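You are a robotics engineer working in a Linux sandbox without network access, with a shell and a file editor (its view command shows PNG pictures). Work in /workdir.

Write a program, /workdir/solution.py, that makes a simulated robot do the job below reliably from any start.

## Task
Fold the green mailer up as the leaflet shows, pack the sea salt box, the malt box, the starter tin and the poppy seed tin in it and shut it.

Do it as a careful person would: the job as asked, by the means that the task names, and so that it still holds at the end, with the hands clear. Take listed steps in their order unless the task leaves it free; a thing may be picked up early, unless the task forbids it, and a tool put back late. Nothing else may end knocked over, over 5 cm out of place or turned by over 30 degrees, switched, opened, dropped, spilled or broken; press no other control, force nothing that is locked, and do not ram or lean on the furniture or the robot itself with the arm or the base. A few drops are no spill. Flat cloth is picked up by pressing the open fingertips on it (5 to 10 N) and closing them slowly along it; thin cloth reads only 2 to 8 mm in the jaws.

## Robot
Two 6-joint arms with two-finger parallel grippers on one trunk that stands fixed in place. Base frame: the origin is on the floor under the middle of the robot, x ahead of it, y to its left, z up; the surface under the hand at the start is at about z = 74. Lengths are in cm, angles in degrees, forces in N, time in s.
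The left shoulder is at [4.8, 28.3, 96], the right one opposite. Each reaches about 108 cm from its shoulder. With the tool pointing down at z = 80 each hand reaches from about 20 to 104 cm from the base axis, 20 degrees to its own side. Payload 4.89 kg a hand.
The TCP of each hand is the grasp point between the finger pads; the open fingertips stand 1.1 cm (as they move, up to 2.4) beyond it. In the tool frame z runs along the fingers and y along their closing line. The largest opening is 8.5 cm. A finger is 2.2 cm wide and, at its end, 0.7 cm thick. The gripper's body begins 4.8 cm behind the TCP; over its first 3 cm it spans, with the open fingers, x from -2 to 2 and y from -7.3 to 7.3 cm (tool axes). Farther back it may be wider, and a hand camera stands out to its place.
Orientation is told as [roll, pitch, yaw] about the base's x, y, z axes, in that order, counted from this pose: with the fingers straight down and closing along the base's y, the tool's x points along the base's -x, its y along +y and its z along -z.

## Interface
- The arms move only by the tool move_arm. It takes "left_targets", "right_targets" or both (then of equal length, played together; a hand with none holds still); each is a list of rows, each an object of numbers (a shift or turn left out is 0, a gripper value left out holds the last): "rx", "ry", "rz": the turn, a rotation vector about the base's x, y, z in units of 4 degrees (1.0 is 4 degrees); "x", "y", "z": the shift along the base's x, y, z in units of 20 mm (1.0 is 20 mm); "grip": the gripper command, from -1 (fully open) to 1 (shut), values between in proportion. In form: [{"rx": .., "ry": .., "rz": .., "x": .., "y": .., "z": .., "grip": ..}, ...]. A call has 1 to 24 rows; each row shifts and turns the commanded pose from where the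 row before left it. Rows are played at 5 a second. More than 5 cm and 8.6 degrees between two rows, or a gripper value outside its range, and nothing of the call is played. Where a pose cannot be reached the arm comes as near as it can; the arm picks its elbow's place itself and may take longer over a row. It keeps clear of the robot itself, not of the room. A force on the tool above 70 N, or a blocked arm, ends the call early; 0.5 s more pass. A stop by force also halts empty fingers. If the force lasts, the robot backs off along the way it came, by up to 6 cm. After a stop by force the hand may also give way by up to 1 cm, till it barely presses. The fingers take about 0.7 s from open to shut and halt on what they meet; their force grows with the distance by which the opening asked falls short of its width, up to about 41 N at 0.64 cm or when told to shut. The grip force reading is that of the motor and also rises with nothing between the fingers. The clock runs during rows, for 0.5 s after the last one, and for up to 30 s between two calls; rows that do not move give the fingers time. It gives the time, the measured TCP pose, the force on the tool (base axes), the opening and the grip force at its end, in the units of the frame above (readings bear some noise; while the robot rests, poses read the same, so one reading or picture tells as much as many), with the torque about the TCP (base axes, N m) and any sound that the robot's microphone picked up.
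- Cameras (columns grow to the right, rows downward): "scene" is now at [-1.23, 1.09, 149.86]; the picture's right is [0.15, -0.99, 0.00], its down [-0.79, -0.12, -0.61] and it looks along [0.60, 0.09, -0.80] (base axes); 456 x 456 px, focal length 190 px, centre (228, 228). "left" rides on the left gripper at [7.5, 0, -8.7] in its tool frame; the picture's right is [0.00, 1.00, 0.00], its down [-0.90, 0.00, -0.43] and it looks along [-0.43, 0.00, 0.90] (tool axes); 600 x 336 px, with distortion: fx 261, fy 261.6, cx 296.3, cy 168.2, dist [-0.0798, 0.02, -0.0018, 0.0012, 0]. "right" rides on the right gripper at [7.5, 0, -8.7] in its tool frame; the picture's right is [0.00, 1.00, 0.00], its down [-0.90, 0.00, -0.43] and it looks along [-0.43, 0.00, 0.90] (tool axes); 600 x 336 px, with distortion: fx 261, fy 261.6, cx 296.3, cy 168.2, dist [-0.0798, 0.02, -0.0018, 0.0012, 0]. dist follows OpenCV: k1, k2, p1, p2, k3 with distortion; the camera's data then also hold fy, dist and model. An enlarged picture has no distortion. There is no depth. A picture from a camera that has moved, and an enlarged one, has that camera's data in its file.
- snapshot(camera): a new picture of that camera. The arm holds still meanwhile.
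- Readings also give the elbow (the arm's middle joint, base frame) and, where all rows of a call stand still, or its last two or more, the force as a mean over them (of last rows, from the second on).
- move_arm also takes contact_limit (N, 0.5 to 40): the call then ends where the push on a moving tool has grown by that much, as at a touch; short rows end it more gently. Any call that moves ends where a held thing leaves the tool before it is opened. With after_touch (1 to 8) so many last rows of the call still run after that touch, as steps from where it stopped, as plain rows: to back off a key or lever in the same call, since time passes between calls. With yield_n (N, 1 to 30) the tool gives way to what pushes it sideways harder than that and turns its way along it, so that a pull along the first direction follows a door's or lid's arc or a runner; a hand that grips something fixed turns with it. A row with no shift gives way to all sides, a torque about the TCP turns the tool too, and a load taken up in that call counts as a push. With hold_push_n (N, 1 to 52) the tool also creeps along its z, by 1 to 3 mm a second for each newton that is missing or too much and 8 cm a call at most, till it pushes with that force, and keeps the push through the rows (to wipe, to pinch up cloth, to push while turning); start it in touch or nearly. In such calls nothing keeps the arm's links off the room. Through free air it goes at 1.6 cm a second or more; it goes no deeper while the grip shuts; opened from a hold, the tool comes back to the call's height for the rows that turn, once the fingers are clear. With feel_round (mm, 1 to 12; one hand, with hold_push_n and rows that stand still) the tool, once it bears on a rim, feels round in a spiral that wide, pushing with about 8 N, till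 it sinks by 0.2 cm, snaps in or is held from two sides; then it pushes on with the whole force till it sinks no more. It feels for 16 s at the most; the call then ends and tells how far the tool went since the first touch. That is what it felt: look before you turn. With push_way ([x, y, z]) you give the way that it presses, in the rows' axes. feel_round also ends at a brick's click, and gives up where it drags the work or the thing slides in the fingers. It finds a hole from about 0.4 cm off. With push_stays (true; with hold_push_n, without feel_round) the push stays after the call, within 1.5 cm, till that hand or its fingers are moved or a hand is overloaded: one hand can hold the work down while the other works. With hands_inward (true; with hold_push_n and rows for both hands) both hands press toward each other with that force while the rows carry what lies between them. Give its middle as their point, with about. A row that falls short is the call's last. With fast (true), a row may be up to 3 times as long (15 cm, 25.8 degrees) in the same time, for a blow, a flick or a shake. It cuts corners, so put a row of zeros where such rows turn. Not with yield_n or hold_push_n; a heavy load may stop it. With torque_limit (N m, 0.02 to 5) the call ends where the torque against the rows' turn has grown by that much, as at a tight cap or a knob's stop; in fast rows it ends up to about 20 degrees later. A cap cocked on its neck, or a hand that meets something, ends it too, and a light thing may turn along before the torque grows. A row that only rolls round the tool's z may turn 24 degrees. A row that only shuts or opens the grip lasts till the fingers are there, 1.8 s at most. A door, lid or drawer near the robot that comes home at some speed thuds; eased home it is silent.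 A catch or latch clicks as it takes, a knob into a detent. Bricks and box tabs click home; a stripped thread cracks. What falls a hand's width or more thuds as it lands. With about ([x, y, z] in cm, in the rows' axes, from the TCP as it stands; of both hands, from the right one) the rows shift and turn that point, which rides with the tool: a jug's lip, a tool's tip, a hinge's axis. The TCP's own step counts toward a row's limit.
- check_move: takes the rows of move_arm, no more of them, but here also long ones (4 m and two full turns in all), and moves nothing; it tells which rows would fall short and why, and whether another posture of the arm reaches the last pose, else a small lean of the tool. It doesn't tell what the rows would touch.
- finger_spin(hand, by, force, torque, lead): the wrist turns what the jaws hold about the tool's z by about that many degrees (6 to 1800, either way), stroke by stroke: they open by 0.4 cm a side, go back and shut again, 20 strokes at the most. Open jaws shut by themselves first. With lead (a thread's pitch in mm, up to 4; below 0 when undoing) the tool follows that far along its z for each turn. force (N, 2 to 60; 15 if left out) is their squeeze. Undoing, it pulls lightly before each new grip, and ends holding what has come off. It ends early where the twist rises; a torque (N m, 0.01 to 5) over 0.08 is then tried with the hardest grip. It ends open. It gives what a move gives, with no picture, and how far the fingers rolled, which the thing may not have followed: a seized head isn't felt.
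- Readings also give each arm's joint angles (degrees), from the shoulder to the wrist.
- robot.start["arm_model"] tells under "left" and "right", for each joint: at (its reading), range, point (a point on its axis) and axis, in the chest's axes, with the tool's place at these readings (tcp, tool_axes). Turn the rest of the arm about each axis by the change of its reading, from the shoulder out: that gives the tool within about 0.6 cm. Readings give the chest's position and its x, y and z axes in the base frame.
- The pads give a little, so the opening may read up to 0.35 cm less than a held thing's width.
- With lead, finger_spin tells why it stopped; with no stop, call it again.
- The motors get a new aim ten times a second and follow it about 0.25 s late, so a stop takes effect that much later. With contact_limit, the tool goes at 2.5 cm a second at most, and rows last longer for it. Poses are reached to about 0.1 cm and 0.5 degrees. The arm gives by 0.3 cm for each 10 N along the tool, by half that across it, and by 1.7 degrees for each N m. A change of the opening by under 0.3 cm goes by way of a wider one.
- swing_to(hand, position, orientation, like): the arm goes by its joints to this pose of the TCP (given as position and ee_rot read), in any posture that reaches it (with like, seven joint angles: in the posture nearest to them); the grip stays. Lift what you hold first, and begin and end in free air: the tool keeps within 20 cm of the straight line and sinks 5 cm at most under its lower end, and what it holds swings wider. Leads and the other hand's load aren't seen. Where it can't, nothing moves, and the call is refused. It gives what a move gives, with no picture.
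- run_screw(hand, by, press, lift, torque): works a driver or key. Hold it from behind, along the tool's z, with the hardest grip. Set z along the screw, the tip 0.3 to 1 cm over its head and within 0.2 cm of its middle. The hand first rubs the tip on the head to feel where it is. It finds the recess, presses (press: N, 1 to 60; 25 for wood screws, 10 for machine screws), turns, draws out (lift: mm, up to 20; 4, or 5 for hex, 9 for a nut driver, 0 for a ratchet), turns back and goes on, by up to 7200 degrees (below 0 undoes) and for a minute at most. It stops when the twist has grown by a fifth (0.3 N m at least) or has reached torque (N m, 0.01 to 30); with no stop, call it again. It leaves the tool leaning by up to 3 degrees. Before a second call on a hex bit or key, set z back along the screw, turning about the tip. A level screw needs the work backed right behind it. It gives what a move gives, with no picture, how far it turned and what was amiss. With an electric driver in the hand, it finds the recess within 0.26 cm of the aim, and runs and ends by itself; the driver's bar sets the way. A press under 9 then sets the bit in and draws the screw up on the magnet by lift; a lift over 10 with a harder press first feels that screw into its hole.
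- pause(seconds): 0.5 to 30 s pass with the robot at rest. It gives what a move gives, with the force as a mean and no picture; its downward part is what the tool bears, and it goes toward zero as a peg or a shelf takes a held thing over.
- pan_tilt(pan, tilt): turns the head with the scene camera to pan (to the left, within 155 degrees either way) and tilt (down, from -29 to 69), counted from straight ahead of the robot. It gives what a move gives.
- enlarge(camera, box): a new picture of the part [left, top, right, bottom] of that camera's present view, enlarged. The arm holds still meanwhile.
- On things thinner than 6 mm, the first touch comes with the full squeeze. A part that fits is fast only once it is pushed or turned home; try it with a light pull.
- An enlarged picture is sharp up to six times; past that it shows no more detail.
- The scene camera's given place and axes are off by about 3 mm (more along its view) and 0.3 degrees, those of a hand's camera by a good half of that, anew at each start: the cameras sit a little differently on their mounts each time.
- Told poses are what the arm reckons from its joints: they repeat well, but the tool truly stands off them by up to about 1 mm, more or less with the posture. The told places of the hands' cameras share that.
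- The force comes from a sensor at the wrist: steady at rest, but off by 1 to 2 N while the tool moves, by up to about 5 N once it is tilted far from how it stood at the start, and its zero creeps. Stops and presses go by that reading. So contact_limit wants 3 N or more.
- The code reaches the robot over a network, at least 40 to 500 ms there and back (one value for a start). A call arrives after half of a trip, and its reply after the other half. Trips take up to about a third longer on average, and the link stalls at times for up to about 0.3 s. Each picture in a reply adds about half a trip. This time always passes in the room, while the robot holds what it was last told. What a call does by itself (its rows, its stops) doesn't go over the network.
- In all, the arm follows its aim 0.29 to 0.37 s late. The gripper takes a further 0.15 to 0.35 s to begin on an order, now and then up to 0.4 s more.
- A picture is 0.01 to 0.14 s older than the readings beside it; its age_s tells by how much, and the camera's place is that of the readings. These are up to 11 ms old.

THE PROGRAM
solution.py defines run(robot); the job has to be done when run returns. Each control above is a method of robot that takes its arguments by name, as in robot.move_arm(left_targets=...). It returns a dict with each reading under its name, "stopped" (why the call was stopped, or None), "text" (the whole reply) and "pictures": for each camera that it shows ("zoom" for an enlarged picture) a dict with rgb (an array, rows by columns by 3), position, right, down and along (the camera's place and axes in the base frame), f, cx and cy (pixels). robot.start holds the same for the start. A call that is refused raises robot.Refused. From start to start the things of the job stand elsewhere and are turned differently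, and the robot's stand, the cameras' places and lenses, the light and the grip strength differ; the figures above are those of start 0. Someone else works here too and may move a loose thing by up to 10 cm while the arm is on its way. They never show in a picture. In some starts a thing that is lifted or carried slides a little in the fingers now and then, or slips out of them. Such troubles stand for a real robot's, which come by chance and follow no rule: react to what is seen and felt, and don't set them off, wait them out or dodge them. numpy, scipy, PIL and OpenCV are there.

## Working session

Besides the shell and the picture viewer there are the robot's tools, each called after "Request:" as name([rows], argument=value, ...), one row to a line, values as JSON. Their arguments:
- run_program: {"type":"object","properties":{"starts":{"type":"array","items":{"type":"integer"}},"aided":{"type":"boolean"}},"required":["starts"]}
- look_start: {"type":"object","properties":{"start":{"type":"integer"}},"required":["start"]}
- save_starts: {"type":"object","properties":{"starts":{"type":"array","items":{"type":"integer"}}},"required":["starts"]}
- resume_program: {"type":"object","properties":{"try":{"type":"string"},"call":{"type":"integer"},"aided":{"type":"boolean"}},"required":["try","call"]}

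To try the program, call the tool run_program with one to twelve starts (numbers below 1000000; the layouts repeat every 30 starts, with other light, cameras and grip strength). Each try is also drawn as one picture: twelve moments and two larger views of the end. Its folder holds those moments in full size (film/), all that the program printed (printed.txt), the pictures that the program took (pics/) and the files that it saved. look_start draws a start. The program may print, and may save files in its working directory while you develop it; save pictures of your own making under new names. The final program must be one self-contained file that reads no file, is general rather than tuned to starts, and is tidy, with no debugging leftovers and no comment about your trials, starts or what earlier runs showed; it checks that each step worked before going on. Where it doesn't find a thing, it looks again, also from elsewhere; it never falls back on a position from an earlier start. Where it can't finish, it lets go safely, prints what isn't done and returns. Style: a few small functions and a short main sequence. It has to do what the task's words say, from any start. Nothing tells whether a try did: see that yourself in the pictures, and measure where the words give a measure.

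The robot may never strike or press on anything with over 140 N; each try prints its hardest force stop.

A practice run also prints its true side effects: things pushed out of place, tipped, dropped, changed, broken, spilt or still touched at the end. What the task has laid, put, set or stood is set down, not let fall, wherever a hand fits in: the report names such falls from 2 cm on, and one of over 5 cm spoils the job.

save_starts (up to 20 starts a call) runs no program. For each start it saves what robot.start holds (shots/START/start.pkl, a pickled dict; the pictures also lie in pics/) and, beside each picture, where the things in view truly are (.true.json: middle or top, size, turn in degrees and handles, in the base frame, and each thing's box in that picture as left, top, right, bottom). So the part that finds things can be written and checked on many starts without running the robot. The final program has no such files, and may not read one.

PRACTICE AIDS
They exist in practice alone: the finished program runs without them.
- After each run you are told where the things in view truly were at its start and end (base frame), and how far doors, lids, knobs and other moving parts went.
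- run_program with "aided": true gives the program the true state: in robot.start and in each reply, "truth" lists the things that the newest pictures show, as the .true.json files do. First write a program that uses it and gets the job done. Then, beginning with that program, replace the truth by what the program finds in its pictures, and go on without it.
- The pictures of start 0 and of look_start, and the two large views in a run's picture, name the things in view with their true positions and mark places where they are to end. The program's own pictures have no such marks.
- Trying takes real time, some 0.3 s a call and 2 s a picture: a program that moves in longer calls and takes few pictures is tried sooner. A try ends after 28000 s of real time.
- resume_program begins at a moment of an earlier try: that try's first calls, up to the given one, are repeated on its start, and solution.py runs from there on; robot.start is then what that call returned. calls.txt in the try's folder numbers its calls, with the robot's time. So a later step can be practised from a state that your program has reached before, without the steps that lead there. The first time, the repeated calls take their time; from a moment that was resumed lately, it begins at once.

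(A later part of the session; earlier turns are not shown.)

```bash
cd /workdir && wc -l p*.py && cat mk.sh main.py
```

```text
  189 p1_base.py
  281 p2_see.py
  437 p3_place.py
  229 p4_fold.py
   71 p5_pack.py
   75 p6_shut.py
   81 pdev.py
 1363 total
#!/bin/sh
cat p1_base.py p2_see.py p3_place.py p4_fold.py p5_pack.py p6_shut.py "$@" > solution.py
def run(robot):
    job=restore(robot,'/workdir/runs/061_start0/job_fold_front_wall.pkl'); rebase(job,(0,0),(71.6,-2.8,-87))
    K='BW','RBE','RFE','ROW','RWT','RIW'
    raise_side_wall(job, 1, far_edge=22, tilt=7); peek(job,'up',*K)
    for i,(inner, outer) in enumerate(ROLL):
        job.go(1,[astride(1, inner, outer), STILL],0.6)
        if i>1: peek(job,i,*K)
    job.grip(1,0); peek(job,'shut',*K); job.look_from(1)
    job.grip(1,2,yielding=True); peek(job,'2',*K)
    job.grip(1,3,yielding=True); peek(job,'3',*K)
    job.go(1, [job.drawn_back(1, 7)]); peek(job,'up',*K)
```

```bash
cd /workdir && cat p1_base.py p4_fold.py
```

```text
"""Fold the green mailer, pack the two boxes and the two tins in it, and shut it.

The flat blank is slid to the table's front edge, where a finger can get under it. Its walls are
creased and raised, the side walls are rolled over the ears till their tabs lock, the goods are
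set in, and the lid is shut with its wings and flap inside.

Lengths are in cm, angles in degrees. Hand poses are given in the mailer's frame: the origin is
on the table under the middle of the base panel, u runs to the right, v toward the lid and z up.
A side is +1 for the right and -1 for the left, and also names the hand of that side. A pose is
[fingertip point, orientation, opening]; whatever is left out or None stays as it was.
"""
import re
from itertools import chain, zip_longest

import cv2
import numpy as np
from scipy.spatial.transform import Rotation

HAND = {-1: 'left', 1: 'right'}
POINTING_DOWN = np.diag([-1.0, 1.0, -1.0])
STILL = [None]
blend = np.interp


class Trouble(Exception):
    """A step has not worked."""


def check(passed, otherwise):
    if not passed:
        raise Trouble(otherwise)


# ---------------------------------------------------------------- geometry

def vec(*values):
    return np.array(values, float)


def cos_sin(angle):
    return np.cos(np.radians(angle)), np.sin(np.radians(angle))


def wrap(angle, period=360):
    return (angle + period / 2) % period - period / 2


def turn(x=0.0, y=0.0, z=0.0):
    """The matrix of a rotation vector."""
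    return cv2.Rodrigues(np.radians(vec(x, y, z)))[0]


def turn_between(first, second):
    return np.degrees(Rotation.from_matrix(second @ first.T).as_rotvec())


def tool(camera=-90, lean_u=0, lean_v=0):
    """Fingers down, the camera toward the given bearing, the wrist leaning toward +u and +v."""
    return turn(-lean_v, lean_u) @ turn(z=camera + 180) @ POINTING_DOWN


def finger_length(opening):
    """How far the fingertips stand beyond the TCP."""
    return 2.39 + 5.7 * (np.sqrt(1 - (opening / 11.4 - 0.105) ** 2) - 0.9945)


def against(point, normal, axes, gap=0.15):
    """The pose in which the shut fingertips bear on a card with this normal at this point."""
    normal = vec(*normal)
    offset = gap + 1.1 * abs(axes[:, 0] @ normal) + 0.7 * abs(axes[:, 1] @ normal)
    return [vec(*point) + offset * normal, axes, 0]


# ---------------------------------------------------------------- the arms

class Arms:
    """Moves the fingertips through poses in the mailer's frame."""

    def __init__(self, robot):
        self.robot, self.reply = robot, robot.start
        self.origin, self.axes = vec(70, 0, 74), turn(z=-90)
        self.opening = {side: min(8.5, self.width(side)) for side in HAND}
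        self.aim, self.clicks = {}, 0
        self.sync()

    def to_robot(self, points):
        return points @ self.axes.T + self.origin

    def to_mailer(self, points):
        return (points - self.origin) @ self.axes

    def width(self, side):
        return self.reply[HAND[side] + '_width']

    def force(self, side):
        return vec(*self.reply[HAND[side] + '_wrist_force']) @ self.axes

    def measured(self, side):
        angles = self.reply[HAND[side] + '_ee_rot']
        axes = Rotation.from_euler('xyz', angles, degrees=True).as_matrix() @ POINTING_DOWN
        return vec(*self.reply[HAND[side] + '_position']), axes

    def sync(self, sides=HAND):
        self.aim.update({side: self.measured(side) for side in sides})

    def tip(self, side, measured=False):
        place, axes = self.measured(side) if measured else self.aim[side]
        return self.to_mailer(place + axes[:, 2] * finger_length(self.opening[side]))

    def orientation(self, side):
        return self.axes.T @ self.aim[side][1]

    def drawn_back(self, side, distance):
        return self.tip(side) - self.orientation(side)[:, 2] * distance

    def paths(self, poses, step):
        """Each hand's poses with as many between them as the rows need; the hands keep in step."""
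        paths = {side: [(self.tip(side), self.orientation(side), self.opening[side])] for side in poses}
        for targets in zip_longest(*poses.values()):
            legs, count = [], 1
            for path, pose in zip(paths.values(), targets):
                pose = (pose + [None, None])[:3] if isinstance(pose, list) else [pose, None, None]
                point, axes, opening = (old if new is None else new for old, new in zip(path[-1], pose))
                shift, spin, spread = point - path[-1][0], turn_between(path[-1][1], axes), opening - path[-1][2]
                legs.append((*path[-1], shift, spin, spread))
                count = max(count, np.linalg.norm(shift) / step, abs(spread) / 2.5,
                            np.linalg.norm(spin) / min(8, 4 * step + 2))
            for path, (point, axes, opening, shift, spin, spread) in zip(paths.values(), legs):
                path += [(point + part * shift, turn(*part * spin) @ axes, opening + part * spread)
                         for part in np.linspace(0, 1, int(count + 0.999) + 1)[1:]]
        return {side: path[1:] for side, path in paths.items()}

    def rows(self, side, path):
        """The rows that lead along a path, and the aim after them."""
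        rows, aim, before = [], self.aim[side], self.opening[side]
        for point, axes, opening in path:
            axes = self.axes @ axes
            place = self.to_robot(point) - axes[:, 2] * finger_length(opening)
            steps = *(place - aim[0]) / 2, *turn_between(aim[1], axes) / 4
            rows.append(dict(zip(('x', 'y', 'z', 'rx', 'ry', 'rz'), map(float, steps))))
            if abs(opening - before) > 1e-6:
                rows[-1]['grip'] = float(np.clip(1 - opening / 4.25, -1, 1))
            aim, before = (place, axes), opening
        return rows, aim

    def move(self, poses, step=3.5, carrying=False, yielding=False, **options):
        """Take the hands through their poses together; tell why they were stopped, if they were."""
        paths, done = self.paths(poses, step), 0
        while done < max(map(len, paths.values())):
            targets = {}
            for side, path in paths.items():
                part = path[done:done + 24]
                targets[HAND[side] + '_targets'], self.aim[side] = self.rows(side, part)
                self.opening[side] = part[-1][2]
            self.reply = self.robot.move_arm(**targets, **options)
            self.clicks += ''.join(re.findall('heard:.*', self.reply['text'])).count('click')
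            stopped = self.reply['stopped']
            if stopped:
                self.sync()
                if 'left the tool' in stopped and not carrying:
                    done += max(0, int(re.search(r'row (\d+)', stopped).group(1)) - 1)
                    self.opening.update({side: path[done][2] + 1e-3 for side, path in paths.items()})
                    continue
                check(carrying or 'contact_limit' in options, 'a hand was stopped: ' + stopped)
                return stopped
            if 'hold_push_n' in options:
                self.sync(paths)
            elif not yielding and any(np.linalg.norm(self.measured(s)[0] - self.aim[s][0]) > 1 for s in paths):
                self.sync(paths)
                raise Trouble('a hand did not get to its place')
            done += 24
        return None

    def go(self, side, poses, step=3.5, **options):
        return self.move({side: poses}, step, **options)

    def grip(self, side, opening, **options):
        self.go(side, [[None, None, opening], STILL, STILL], **options)

    def hold_down(self, side, force):
        """Press the card under the fingers on the table, and leave the push on."""
        touched = self.go(side, [self.tip(side) - (0, 0, 2.6)], 0.3, contact_limit=4)
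        check(touched, 'the fingers found no card to hold down')
        self.go(side, [STILL] * 5, hold_push_n=force, push_way=[0, 0, -1], push_stays=True)

    def stop_holding(self, side):
        self.go(side, [self.tip(side) + (0, 0, 2.5), STILL], yielding=True)
        self.sync([side])



# ---------------------------------------------------------------- folding the tray

def hand(side, swing=0, out=0, ahead=0):
    """A hand's orientation: the camera swung toward its own side, the wrist leaning out and toward the lid."""
    return tool(side * swing - 90, side * out, ahead)


def stand_by(job, sides=HAND):
    """Take the hands out to the sides of the mailer."""
    job.move({side: [[vec(27 * side, -8, 14), hand(side), 0]] for side in sides})


def observe(job, *folds):
    """Find the mailer's place anew, and the angles of the named folds."""
    picture = job.look(job.to_robot(vec(0, 5, 4)), 26)
    mailer = job.mailer
    for _ in range(2):
        mailer = fit_mailer(picture, mailer, POSE, span=12)[0]
        for fold in folds:
            mailer[fold] = find_fold(picture, mailer, fold, range(-44, 125, 4))
        mailer, found = fit_mailer(picture, mailer, {**POSE, **dict.fromkeys(folds, 8)}, span=6)
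        if sum(found.values()) > 130:
            job.mailer = mailer
            job.take_frame(mailer)
            return [mailer[fold] for fold in folds]
        picture = job.look(job.to_robot(vec(0, 5, 4)), 36)
        mailer = search_mailer(picture, job.mailer, np.arange(-45, 46, 3))
        check(mailer, 'the mailer is not found')
    raise Trouble('the mailer is not folded as it should be')


def behind_back_wall(side, angle, radius=19, u=5.8):
    axes = hand(side, blend(angle, (10, 90), (0, 90)), blend(angle, (20, 70, 120, 160), (54, 48, 15, 10)),
                blend(angle, (20, 90, 120, 160), (0, 12, 15, 5)))
    cos, sin = cos_sin(angle)
    return against((side * u, 5.4 + radius * cos, HALF_CARD + radius * sin), (0, sin, -cos), axes)


def raise_back_wall(job, side):
    """Tip the blank over the table's edge to get a finger under its flap; then hold the base and lift the flap."""
    spot, pressing = vec(-3 * side, -11.2, 0), hand(-side, out=10)
    x, y, _ = job.to_robot(spot)
    depth = 0.21 * (edge_x(job, y) - x) - 2 * HALF_CARD
    job.move({-side: [[spot + (0, 0, 6), pressing, 0], spot + (0, 0, 1)],
              side: [[vec(14 * side, 23.7, 8), behind_back_wall(side, 0)[1], 0], vec(11 * side, 23.7, 2.4)]})
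    job.go(-side, [against(spot - (0, 0, depth), (0, 0, 1), pressing, gap=0)], 0.3)
    job.go(side, [vec(5.8 * side, 23.7, 2.4)], 2)
    job.go(-side, [spot + (0, 0, 1), spot + (0, 0, 5), [vec(-side, -0.5, 6), hand(-side, ahead=-38), 8],
                   vec(-side, -0.5, 2.6)], 2)
    job.hold_down(-side, 14)
    job.go(side, [behind_back_wall(side, angle) for angle in (*range(15, 116, 5), *range(105, 44, -10))], 2)
    job.stop_holding(-side)
    job.move({side: [job.tip(side) + (16 * side, 0, 0)], -side: [job.tip(-side) + (0, -4, 4)]})
    job.mailer['back'] = 62


def crease_back_wall(job, side, beyond):
    """Fold the back wall forward far enough that it springs back to upright."""
    def near_hinge(angle):
        return behind_back_wall(side, angle, 5.2, 0)

    start = int(job.mailer['back']) - 17
    point, axes, _ = behind_back_wall(side, start)
    job.move({-side: [[vec(-17.5 * side, 0, 6), hand(-side, 90, 30), 6.5], vec(-17.5 * side, 0, 1.9)],
              side: [[point + (16 * side, 0, 0), axes, 0], point]})
    job.hold_down(-side, 18)
    job.go(side, [behind_back_wall(side, angle, u=blend(angle, (100, 120), (5.8, 0)))
                  for angle in (*range(start, 121, 5), 125)] + [near_hinge(122), near_hinge(135)], 2)
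    job.go(side, [near_hinge(angle) for angle in range(140, 171, 5)], 0.25, contact_limit=8)
    job.go(side, [job.tip(side) + (0, -0.5, -1.3)], 0.25, yielding=True)
    for _ in range(14):
        _, v, z = job.tip(side, measured=True) - (0, 5.3, HALF_CARD)
        if np.degrees(np.arctan2(z, v) + np.arcsin(0.46 / np.hypot(z, v))) > beyond:
            break
        job.go(side, [job.tip(side) + (0, -0.1, -0.28), STILL], 0.15, yielding=True)
    job.go(side, [*map(near_hinge, range(150, 119, -10)), behind_back_wall(side, 120, u=0),
                  *(behind_back_wall(side, angle) for angle in (100, 85, 70))], 2)
    job.go(side, [job.tip(side) + (16 * side, 0, 0)])
    job.stop_holding(-side)
    job.mailer.update({'back': 95, ('back ear', -1): -37, ('back ear', 1): -37})


def fold_back_wall(job):
    side, beyond = 1 if job.mailer['y'] <= 0 else -1, 158
    for _ in range(6):
        if job.mailer.get('back', 0) < 35:
            raise_back_wall(job, side)
        else:
            crease_back_wall(job, side, beyond)
            beyond += 3
        stand_by(job)
        if observe(job, 'back')[0] > 86:
            return
    raise Trouble('the back wall does not stay up')


def outside_front_wall(angle, radius=4.8):
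    axes, (cos, sin) = hand(1, out=10, ahead=blend(angle, (60, 120), (-30, -15))), cos_sin(angle)
    return [vec(5, -5.4 - radius * cos - 0.15 * sin, HALF_CARD + radius * sin - 0.15 * cos) + 1.1 * axes[:, 0], axes, 0]


def pinch(job, side, thickness):
    job.grip(side, 0)
    check(thickness - 0.2 < job.width(side) < thickness + 0.4, 'the fingers missed the card')


def let_go(job, side):
    job.grip(side, 3, yielding=True)
    job.go(side, [job.drawn_back(side, 7)])


def pinch_front_wall(job, side):
    """Draw the leaning front wall upright between the jaws, and hold the mailer by it."""
    job.go(side, [vec(16 * side, -8, 12), [vec(6.3 * side, -6.4, 11), hand(side, 90, 10), 6.5], vec(5 * side, -6.4, 3.6)])
    job.go(side, [[vec(5 * side, -5.4, 3.6), None, 1.5], [None, None, 0]], 0.4)
    pinch(job, side, 0.3)


def fold_front_wall(job):
    """Lift the overhanging front wall from below, crease it and draw the mailer on to the table by it."""
    job.move({-1: [[vec(-15, -3, 6), hand(-1, 0, 25, -16), 0], vec(-4, -2, 4), vec(-4, 0.8, 1.9)],
              1: [[vec(5, -15, 6), outside_front_wall(0)[1], 0], vec(5, -15, -2)]})
    job.hold_down(-1, 16)
    angles = *range(-10, 111, 10), 112, *range(105, 44, -10)
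    job.go(1, [outside_front_wall(-20, 5), *map(outside_front_wall, angles)], 1.5)
    job.go(1, [job.tip(1) + (0, -2, 4), vec(9, -8, 12)])
    pinch_front_wall(job, 1)
    job.stop_holding(-1)
    job.go(-1, [job.tip(-1) - (0, 1, 0), job.drawn_back(-1, 9) - (3, 1, 0), vec(-22, -2, 12)])
    job.go(1, [job.tip(1) + (0, DRAW_IN, 0)], 1)
    job.mailer['x'], job.mailer['y'], _ = job.to_robot(vec(0, DRAW_IN, 0))
    job.mailer['front'] = 90
    check(observe(job, 'front')[0] > 80, 'the front wall is not up')
    felt = np.clip(job.tip(1, measured=True)[1] + 5.45, -0.5, 0.5)  # the jaws place the wall better than the head does
    job.correction = job.correction[0], job.correction[1] + job.axes[:, 1] * felt
    observe(job)


def behind_ear(side, end, angle):
    if end > 0:
        axes = hand(side, 0, blend(angle, (130, 165), (50, 43)), blend(angle, (0, 60, 110, 165), (10, -10, -12, -28)))
    else:
        axes = hand(side, 0, 50, blend(angle, (0, 70, 130, 165), (-10, 0, 0, 8)))
    (cos, sin), radius = cos_sin(angle), 3.7 if end > 0 else 3.4
    return against((side * (9 + radius * cos), end * (5.4 - radius * sin), 2.1), (side * sin, end * cos, 0), axes)


def fold_ears(job, side):
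    """Fold the ears of one side in so far that they spring back to square."""
    for end, ear, start in ((1, ('back ear', side), -40), (-1, ('front ear', side), -10)):
        for _ in range(3):
            point, axes, _ = behind_ear(side, end, start)
            job.go(side, [[point + (6 * side, 3 * end, 5), axes, 0], point + (2 * side, 2.5 * end, 0),
                          point + (0, 1.5 * end, 0)])
            angles = *range(start, 161, 10), 165, *range(155, 64, -15)
            job.go(side, [behind_ear(side, end, angle) for angle in angles], 1.5)
            job.go(side, [job.tip(side) + (9 * side, 0, 4)])
            job.mailer[ear] = 85
            if observe(job, 'back', ear)[1] > 65:
                break
        else:
            raise Trouble(f'the {HAND[side]} {ear[0]} does not stay in')


def under_side_wall(side, angle):
    axes, (cos, sin) = hand(side, 0, blend(angle, (0, 90), (45, 40)), blend(angle, (30, 90), (0, -10))), cos_sin(angle)
    return against((side * (9.33 + 11.2 * cos), 0, HALF_CARD + 11.2 * sin), (side * sin, 0, -cos), axes)


def raise_side_wall(job, side, far_edge, tilt):
    """Tip the mailer with the other hand, so that a finger gets under the side wall, and stand that up."""
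    point, axes = job.tip(-side), job.orientation(-side)
    tipping, edge = turn(y=-tilt * side), vec(-far_edge * side, 0, 0)
    job.move({-side: [[edge + tipping @ (point - edge), tipping @ axes]],
              side: [[vec(25.5 * side, 0, 6), hand(side, 0, 45), 0]]}, 1.5)
    job.go(side, [vec(24.5 * side, 0, 1), vec(20.5 * side, 0, 1)], 1.5)
    job.go(-side, [[point, axes]], 0.7)
    job.go(side, [under_side_wall(side, angle) for angle in (*range(10, 91, 10), 95)], 2)


def astride(side, inner, outer):
    """The pose with one fingertip at each of two points (u, z) across a side wall."""
    (u, z), (across, drop) = np.add(inner, outer) / 2, np.subtract(outer, inner) * (1, -1)
    axes = turn(x=10) @ hand(side, 0, np.degrees(np.arctan2(drop, across)))
    return [vec(side * u, 0, z), axes, np.hypot(across, drop) - 0.7]


ROLL = (((7.3, 11.15), (11.3, 7.8)), ((5.3, 9.55), (10, 5.5)), ((4.3, 7.05), (9.85, 4.2)), ((4.5, 4.5), (9.85, 2.9)),
        ((5.9, 2.45), (9.85, 2.1)), ((7.4, 2), (9.85, 2)), ((8.15, 2), (9.85, 2)))


def roll_side_wall(job, side):
    """Roll the inner wall down over the ears between the jaws, and press it till both tabs click."""
    job.clicks = 0
    job.go(side, [pose for inner, outer in ROLL for pose in (astride(side, inner, outer), STILL)], 0.6)
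    for v in (-0.5, 2, -2.5):
        job.grip(side, 0)
        let_go(job, side)
        job.go(side, [[None, None, 0], vec(8.9 * side, v, 7.5)])
        job.go(side, [vec(8.9 * side, v, 5.5)], 0.2, contact_limit=12)
        job.go(side, [vec(8.9 * side, -0.5, 8.5)])
        if job.clicks >= 2:
            job.mailer.update({('outer', side): 90, ('top', side): 81, ('inner', side): 98})
            return
        job.go(side, [[None, None, 4.5], [vec(8.3 * side, 0, 2), None, 4.5], astride(side, *ROLL[-1])], 1.5)
    raise Trouble(f'the tabs of the {HAND[side]} wall did not lock')


def fold_side_walls(job):
    fold_ears(job, -1)
    pinch_front_wall(job, -1)
    let_go(job, 1)
    job.go(1, [vec(20, -6, 12)])
    observe(job)
    fold_ears(job, 1)
    raise_side_wall(job, 1, far_edge=22, tilt=7)
    roll_side_wall(job, 1)
    job.go(1, [[vec(9, -1, 8.5), hand(1, ahead=-10), 3], vec(9, 0, 3.5)])
    pinch(job, 1, 1.0)
    let_go(job, -1)
    job.go(-1, [vec(-20, -6, 12)])
    observe(job)
    raise_side_wall(job, -1, far_edge=9.5, tilt=6)
    roll_side_wall(job, -1)
    let_go(job, 1)
    stand_by(job)
    check(min(observe(job, 'back', ('outer', -1), ('outer', 1))) > 75, 'the walls do not stand')
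```

```bash
cd /workdir && cat p2_see.py
```

```text
# ---------------------------------------------------------------- the mailer's shape

def mailer_panels():
    """For each panel of the flat blank: its parent, a point on its hinge, the hinge's axis and its outline."""
    def whole(*half):
        return [*half, *((-u, v) for u, v in reversed(half))]

    ear = [(9, 5.7), (14, 5.7), (14, 9.8), (11.7, 11.2), (9, 11.3)]
    wing = [(8.2, 11.8), (9, 11.85), (10, 12.2), (11, 13), (12, 14.1), (13.4, 16.2), (13.4, 19.7), (8.2, 21.4)]
    panels = {
        'base': (None, (0, 0), (1, 0), whole((9.33, -5.4), (9.33, 5.4))),
        'front': ('base', (0, -5.4), (-1, 0), whole((9.1, -5.4), (9.1, -11.5))),
        'back': ('base', (0, 5.4), (1, 0), whole((9.1, 5.4), (9.1, 11.5))),
        'lid': ('back', (0, 11.5), (1, 0), whole((8.2, 11.5), (8.2, 21.95))),
        'flap': ('lid', (0, 21.95), (1, 0), whole((7.7, 21.95), (7.7, 25.5), (7.1, 26.9), (5.7, 27.5))),
    }
    for side in HAND:
        for name, parent, outline in (
                ('front ear', 'front', [(u, -v) for u, v in ear]),
                ('back ear', 'back', ear),
                ('wing', 'lid', wing),
                ('outer', 'base', [(9.33, -5.55), (15.42, -5.55), (15.42, 5.55), (9.33, 5.55)]),
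                ('top', ('outer', side), [(15.42, -5.55), (16.1, -5.55), (16.1, 5.55), (15.42, 5.55)]),
                ('inner', ('top', side), [(16.1, -5.1), (22.2, -4.85), (22.2, 4.85), (16.1, 5.1)])):
            outline = [(side * u, v) for u, v in outline]
            panels[name, side] = parent, outline[0], (0, -side), outline
    return {name: (parent, vec(*point, 0), vec(*axis, 0), np.c_[outline, np.zeros(len(outline))])
            for name, (parent, point, axis, outline) in panels.items()}


def along_outline(corners, spacing=0.4):
    """Points along a panel's outline, and their outward normals."""
    points, normals = [], []
    for start, end in zip(corners, np.roll(corners, -1, 0)):
        count = int(np.linalg.norm(end - start) / spacing) + 1
        normal = np.cross(end - start, (0, 0, 1)) / np.linalg.norm(end - start)
        points += list(np.linspace(start, end, 2 * count + 1)[1::2])
        normals += [normal * np.sign(normal @ (start - corners.mean(0)))] * count
    return np.array(points), np.array(normals)


PANELS = mailer_panels()
EDGES = {name: along_outline(panel[3]) for name, panel in PANELS.items()}
HALF_CARD = 0.15


def frames(mailer):
    """Each panel's turn and shift, for a mailer given by x, y, z, yaw and the angles of its folds."""
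    found = {}
    for name, (parent, point, axis, _) in PANELS.items():
        if parent is None:
            found[name] = turn(z=mailer['yaw']), vec(mailer['x'], mailer['y'], mailer['z'] + HALF_CARD)
        else:
            (axes, shift), fold = found[parent], turn(*axis * mailer.get(name, 0))
            found[name] = axes @ fold, axes @ (point - fold @ point) + shift
    return found


def outlines(mailer):
    return [PANELS[name][3] @ axes.T + shift for name, (axes, shift) in frames(mailer).items()]


# ---------------------------------------------------------------- seeing

class Picture:
    """An undistorted picture and its camera, whose place may be corrected by a turn and a shift."""

    def __init__(self, data, correction=(np.eye(3), np.zeros(3))):
        self.lens = np.array([[data['f'], 0, data['cx'] - 0.5],
                              [0, data.get('fy', data['f']), data['cy'] - 0.5], [0, 0, 1]])
        self.rgb = np.float32(data['rgb'])
        if data.get('dist') is not None:
            self.rgb = cv2.undistort(self.rgb, self.lens, vec(*data['dist']))
        self.place = correction[0] @ data['position'] + correction[1]
        self.axes = np.array([data['right'], data['down'], data['along']]) @ correction[0].T

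    def project(self, points):
        seen = (points - self.place) @ self.axes.T @ self.lens.T
        return seen[..., :2] / np.maximum(seen[..., 2:], 1)

    def ground(self, pixels, z):
        """The points at this height that the pixels show."""
        rays = np.insert(pixels, 2, 1, axis=-1) @ np.linalg.inv(self.lens).T @ self.axes
        return self.place + rays * (z - self.place[2]) / rays[..., 2:]

    def read(self, points):
        return sample(self.rgb, self.project(points))


def sample(image, pixels):
    return cv2.remap(image, np.float32(pixels), None, cv2.INTER_LINEAR)


def hull(points):
    return cv2.convexHull(np.float32(points))[:, 0]


def draw(shape, polygons):
    mask = np.zeros(shape[:2], np.uint8)
    for polygon in polygons:
        cv2.fillPoly(mask, [np.int32(np.round(np.clip(polygon, -5000, 5000) * 16))], 1, shift=4)
    return mask


def tints(rgb):
    """How much red outweighs green, and green outweighs blue, whatever the brightness."""
    red, green, blue = np.moveaxis(rgb, -1, 0)
    return (red - green) / (red + green + 20), (green - blue) / (green + blue + 20)


def greenness(rgb):
    """About 0.2 on the card, 0 on grey or blue things and -0.1 on the wood."""
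    red, yellow = tints(rgb)
    return np.minimum(-red, np.maximum(3 * yellow, 0))


def silhouette(picture, mailer):
    """The points of each panel that should lie on the mailer's outline, their pixels and normals."""
    covered = draw(picture.rgb.shape, map(picture.project, outlines(mailer)))
    points, pixels, normals = {}, [], []
    for name, (axes, shift) in frames(mailer).items():
        edge, outward = EDGES[name]
        edge = edge + (0, 0, HALF_CARD * np.sign((picture.place - shift) @ axes[:, 2]))
        at, out, on = (picture.project((edge + 0.1 * step) @ axes.T + shift)
                       for step in (0, outward, np.cross(outward, (0, 0, 1))))
        normal = (on - at)[:, ::-1] * (1, -1)
        normal *= np.sign(np.sum(normal * (out - at), 1))[:, None] / (np.hypot(*normal.T)[:, None] + 1e-9)
        near = sample(covered, at[:, None] + normal[:, None] * vec(3, 4, 6)[:, None]).any(1)
        keep = ~near & np.all((at > 4) & (at < vec(*covered.shape[::-1]) - 5), 1)
        points[name] = edge[keep]
        pixels.append(at[keep])
        normals.append(normal[keep])
    return points, np.concatenate(pixels), np.concatenate(normals)


def find_edges(green, pixels, normals, span):
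    """How far along each normal the card gives way to the table; NaN where it nowhere does."""
    steps = np.arange(-span - 3, span + 4)
    profile = sample(green, pixels[:, None] + normals[:, None] * steps[:, None])
    inside, outside = profile[:, :-6] + profile[:, 1:-5], profile[:, 5:-1] + profile[:, 6:]
    before, after = profile[:, 3:-3] - 0.04, profile[:, 4:-2] - 0.04
    offsets = steps[3:-3] + before / np.maximum(before - after, 1e-6)
    offsets[~((inside > 0.16) & (outside < -0.06) & (before >= 0) & (after < 0))] = np.inf
    nearest = offsets[np.arange(len(offsets)), np.abs(offsets).argmin(1)]
    return np.where(np.isfinite(nearest), nearest, np.nan)


def fit_mailer(picture, guess, free, span=16):
    """Fit the values named in free (each with its likely error) to the outline in a picture.

    Also tells, for each panel, how many of its outline points were found where they should be.
    """
    green = greenness(cv2.GaussianBlur(picture.rgb, (0, 0), 0.8))
    mailer = {**{name: 0 for name in free}, **guess}
    start, prior = vec(*(mailer[name] for name in free)), np.diag(1 / vec(*free.values()))

    def projected(state):
        return np.concatenate([picture.project(points[name] @ axes.T + shift)
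                               for name, (axes, shift) in frames(state).items()])

    for width in np.geomspace(span, 3, 8):
        points, pixels, normals = silhouette(picture, mailer)
        check(len(pixels), 'the mailer is out of sight')
        offsets = find_edges(green, pixels, normals, int(width))
        slopes = np.array([np.sum((projected({**mailer, name: mailer[name] + 0.05}) - pixels) * normals, 1) / 0.05
                           for name in free]).T
        known, values = np.isfinite(offsets), vec(*(mailer[name] for name in free))
        change = np.zeros(len(free))
        for _ in range(4):
            weights = 0.3 / np.hypot(1, (offsets - slopes @ change)[known] / (width / 4))
            change = np.linalg.lstsq(np.r_[slopes[known] * weights[:, None], prior],
                                     np.r_[offsets[known] * weights, prior @ (start - values)], rcond=None)[0]
        mailer.update(zip(free, values + change))
    hits = np.split(np.abs(offsets) < 2, np.cumsum([len(edge) for edge in points.values()])[:-1])
    return mailer, {name: int(hit.sum()) for name, hit in zip(points, hits)}


def find_fold(picture, mailer, fold, angles):
    """The angle of a fold at which the panels' cut edges, which are brown, lie best on those in a picture."""
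    def lines(panels, width):
        pixels = [np.int32(np.round(picture.project(corners))) for corners in panels]
        return cv2.polylines(np.zeros(green.shape, np.uint8), pixels, True, 1, width) > 0

    green = np.clip(greenness(cv2.GaussianBlur(picture.rgb, (0, 0), 0.8)), 0, 0.2)
    edges = cv2.dilate(green, np.ones((7, 7))) - cv2.erode(green, np.ones((3, 3))) - 0.025
    flat, bent = (outlines({**mailer, fold: angle}) for angle in (0, 90))
    edges[lines([one for one, other in zip(flat, bent) if np.allclose(one, other)], 9)] = 0
    return max(angles, key=lambda angle: edges[lines(outlines({**mailer, fold: angle}), 1)].sum())


CELL = 0.5
GRID = np.stack(np.meshgrid(np.arange(35, 125, CELL), np.arange(-70, 70, CELL), 0, indexing='ij'), -1)[:, :, 0]


def on_grid(points):
    return (points[..., 1::-1] - GRID[0, 0, 1::-1]) / CELL


def search_mailer(picture, guess, turns):
    """The rough place of a mailer of known shape anywhere on the table, or None."""
    green = np.float32(greenness(picture.read(GRID + (0, 0, guess['z']))) > 0.07)
    best = 0.4, None
    for yaw in guess['yaw'] + turns:
        shadows = [picture.ground(picture.project(corners), guess['z']) for corners in outlines({**guess, 'yaw': yaw})]
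        shape = draw((193, 193), [(corners[:, 1::-1] - (guess['y'], guess['x'])) / CELL + 96 for corners in shadows])
        score = cv2.filter2D(green, -1, 2.0 * shape - cv2.dilate(shape, np.ones((13, 13))), borderType=0)
        x, y, _ = GRID.reshape(-1, 3)[score.argmax()]
        if score.max() / shape.sum() > best[0]:
            best = score.max() / shape.sum(), {**guess, 'x': x, 'y': y, 'yaw': yaw}
    return best[1]


def find_table_edge(picture, height, y):
    """The table's front edge in a picture from above: its x at the given y, and its bearing from the y axis."""
    across, along = np.arange(45, 80, 0.2), np.arange(-30, 30, 0.5)
    best = 0, None
    for bearing in np.arange(-12, 12.1, 0.25):
        x = across[:, None] - along * np.tan(np.radians(bearing))
        rgb = picture.read(np.stack(np.broadcast_arrays(x, y + along, height), -1))
        warmth = rgb[..., 0] - rgb[..., 2]
        bare = (greenness(rgb) < 0.04) & (rgb.max(-1) > 25)
        rise = (np.clip(warmth[4:] - warmth[:-4], -60, 60) * (bare[4:] & bare[:-4])).sum(1)
        rise = np.convolve(rise, (1, 2, 3, 2, 1), 'same') / 9
        if rise.max() > best[0]:
            best = rise.max(), (across[rise.argmax() + 2], bearing)
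    return best[1] if best[0] > 400 else None


RIM = np.array([cos_sin(angle) for angle in range(0, 360, 15)])
BRICK = np.array([(x, y, z) for x in (-1, 1) for y in (-1, 1) for z in (-1, 1)])
DISC = np.array([(x, y, z) for x, y in RIM for z in (-1, 1)])
BOX_POSTURES = [BRICK * half for half in ((2.9, 1.9, 0.95), (2.9, 0.95, 1.9), (1.9, 0.95, 2.9))]
TIN_POSTURES = [DISC * (2.45, 2.45, 0.95), DISC[:, (0, 2, 1)] * (2.45, 0.95, 2.45)]
COLOURS = {
    'sea salt box': lambda red, yellow, level: (abs(red) < 0.07) & (abs(yellow - 0.02) < 0.09) & (level > 85),
    'malt box': lambda red, yellow, level: (red > 0.02) & (red < 0.2) & (yellow > 0.31),
    'starter tin': lambda red, yellow, level: (red > 0.08) & (red > yellow + 0.04),
    'poppy seed tin': lambda red, yellow, level: (red < 0.03) & (yellow < -0.06),
}


class Good:
    """One of the things to pack, as it lies: its corners in the robot's frame, and how well it was seen."""

    def __init__(self, name, shape, centre, yaw, misfit):
        self.name, self.centre, self.yaw, self.misfit = name, centre, yaw, misfit
        self.size = np.ptp(shape, axis=0)
        self.corners = shape @ turn(z=yaw).T + centre


def fit_good(picture, name, blob, floor):
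    """The place and posture in which a thing's outline matches a patch of pixels best."""
    extent, fits = (blob @ RIM.T).max(0), []
    for posture, shape in enumerate(BOX_POSTURES if 'box' in name else TIN_POSTURES):
        centre = picture.ground((blob.min(0) + blob.max(0)) / 2, floor + shape[:, 2].max())
        slopes = RIM @ (picture.project(centre + np.eye(3)[:2]) - picture.project(centre)).T
        scale = np.sqrt(2 * np.mean(slopes ** 2))
        for yaw in range(0, 180, 2 if posture == 0 and 'box' in name else 10):
            error = extent - (picture.project(shape @ turn(z=yaw).T + centre) @ RIM.T).max(0)
            error += np.clip(-error.mean(), 0, 1.2 + 0.1 * scale)  # the colour fades at the outline
            shift = np.linalg.lstsq(slopes, error, rcond=None)[0]
            misfit = np.sqrt(np.mean((error - slopes @ shift) ** 2)) / scale
            fits.append((misfit + 0.08 * (posture > 0), yaw, posture, centre + (*shift, 0), shape))
    misfit, yaw, _, centre, shape = min(fits, key=lambda fit: fit[:3])
    return Good(name, shape, centre, yaw, misfit)


def find_good(picture, name, floor, near, within):
    """The best match for a thing within some distance of a point, or None."""
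    rgb = cv2.GaussianBlur(picture.rgb, (0, 0), 0.7)
    scale = picture.lens[0, 0] / np.linalg.norm(near - picture.place)
    patch = np.uint8(COLOURS[name](*tints(rgb), rgb[..., 1]))
    for operation, size in ((cv2.MORPH_OPEN, 0.15), (cv2.MORPH_CLOSE, 0.8), (cv2.MORPH_OPEN, 0.5)):
        kernel = cv2.getStructuringElement(cv2.MORPH_ELLIPSE, (int(size * scale) | 1,) * 2)
        patch = cv2.morphologyEx(patch, operation, kernel)
    blobs = [hull(blob) for blob in cv2.findContours(patch, cv2.RETR_EXTERNAL, 1)[0]]
    goods = [fit_good(picture, name, blob, floor) for blob in blobs if 3 < cv2.contourArea(blob) / scale ** 2 < 90]
    goods = [good for good in goods if good.misfit < 0.3 and np.linalg.norm(good.centre - near) < within]
    return min(goods, key=lambda good: good.misfit, default=None)
```

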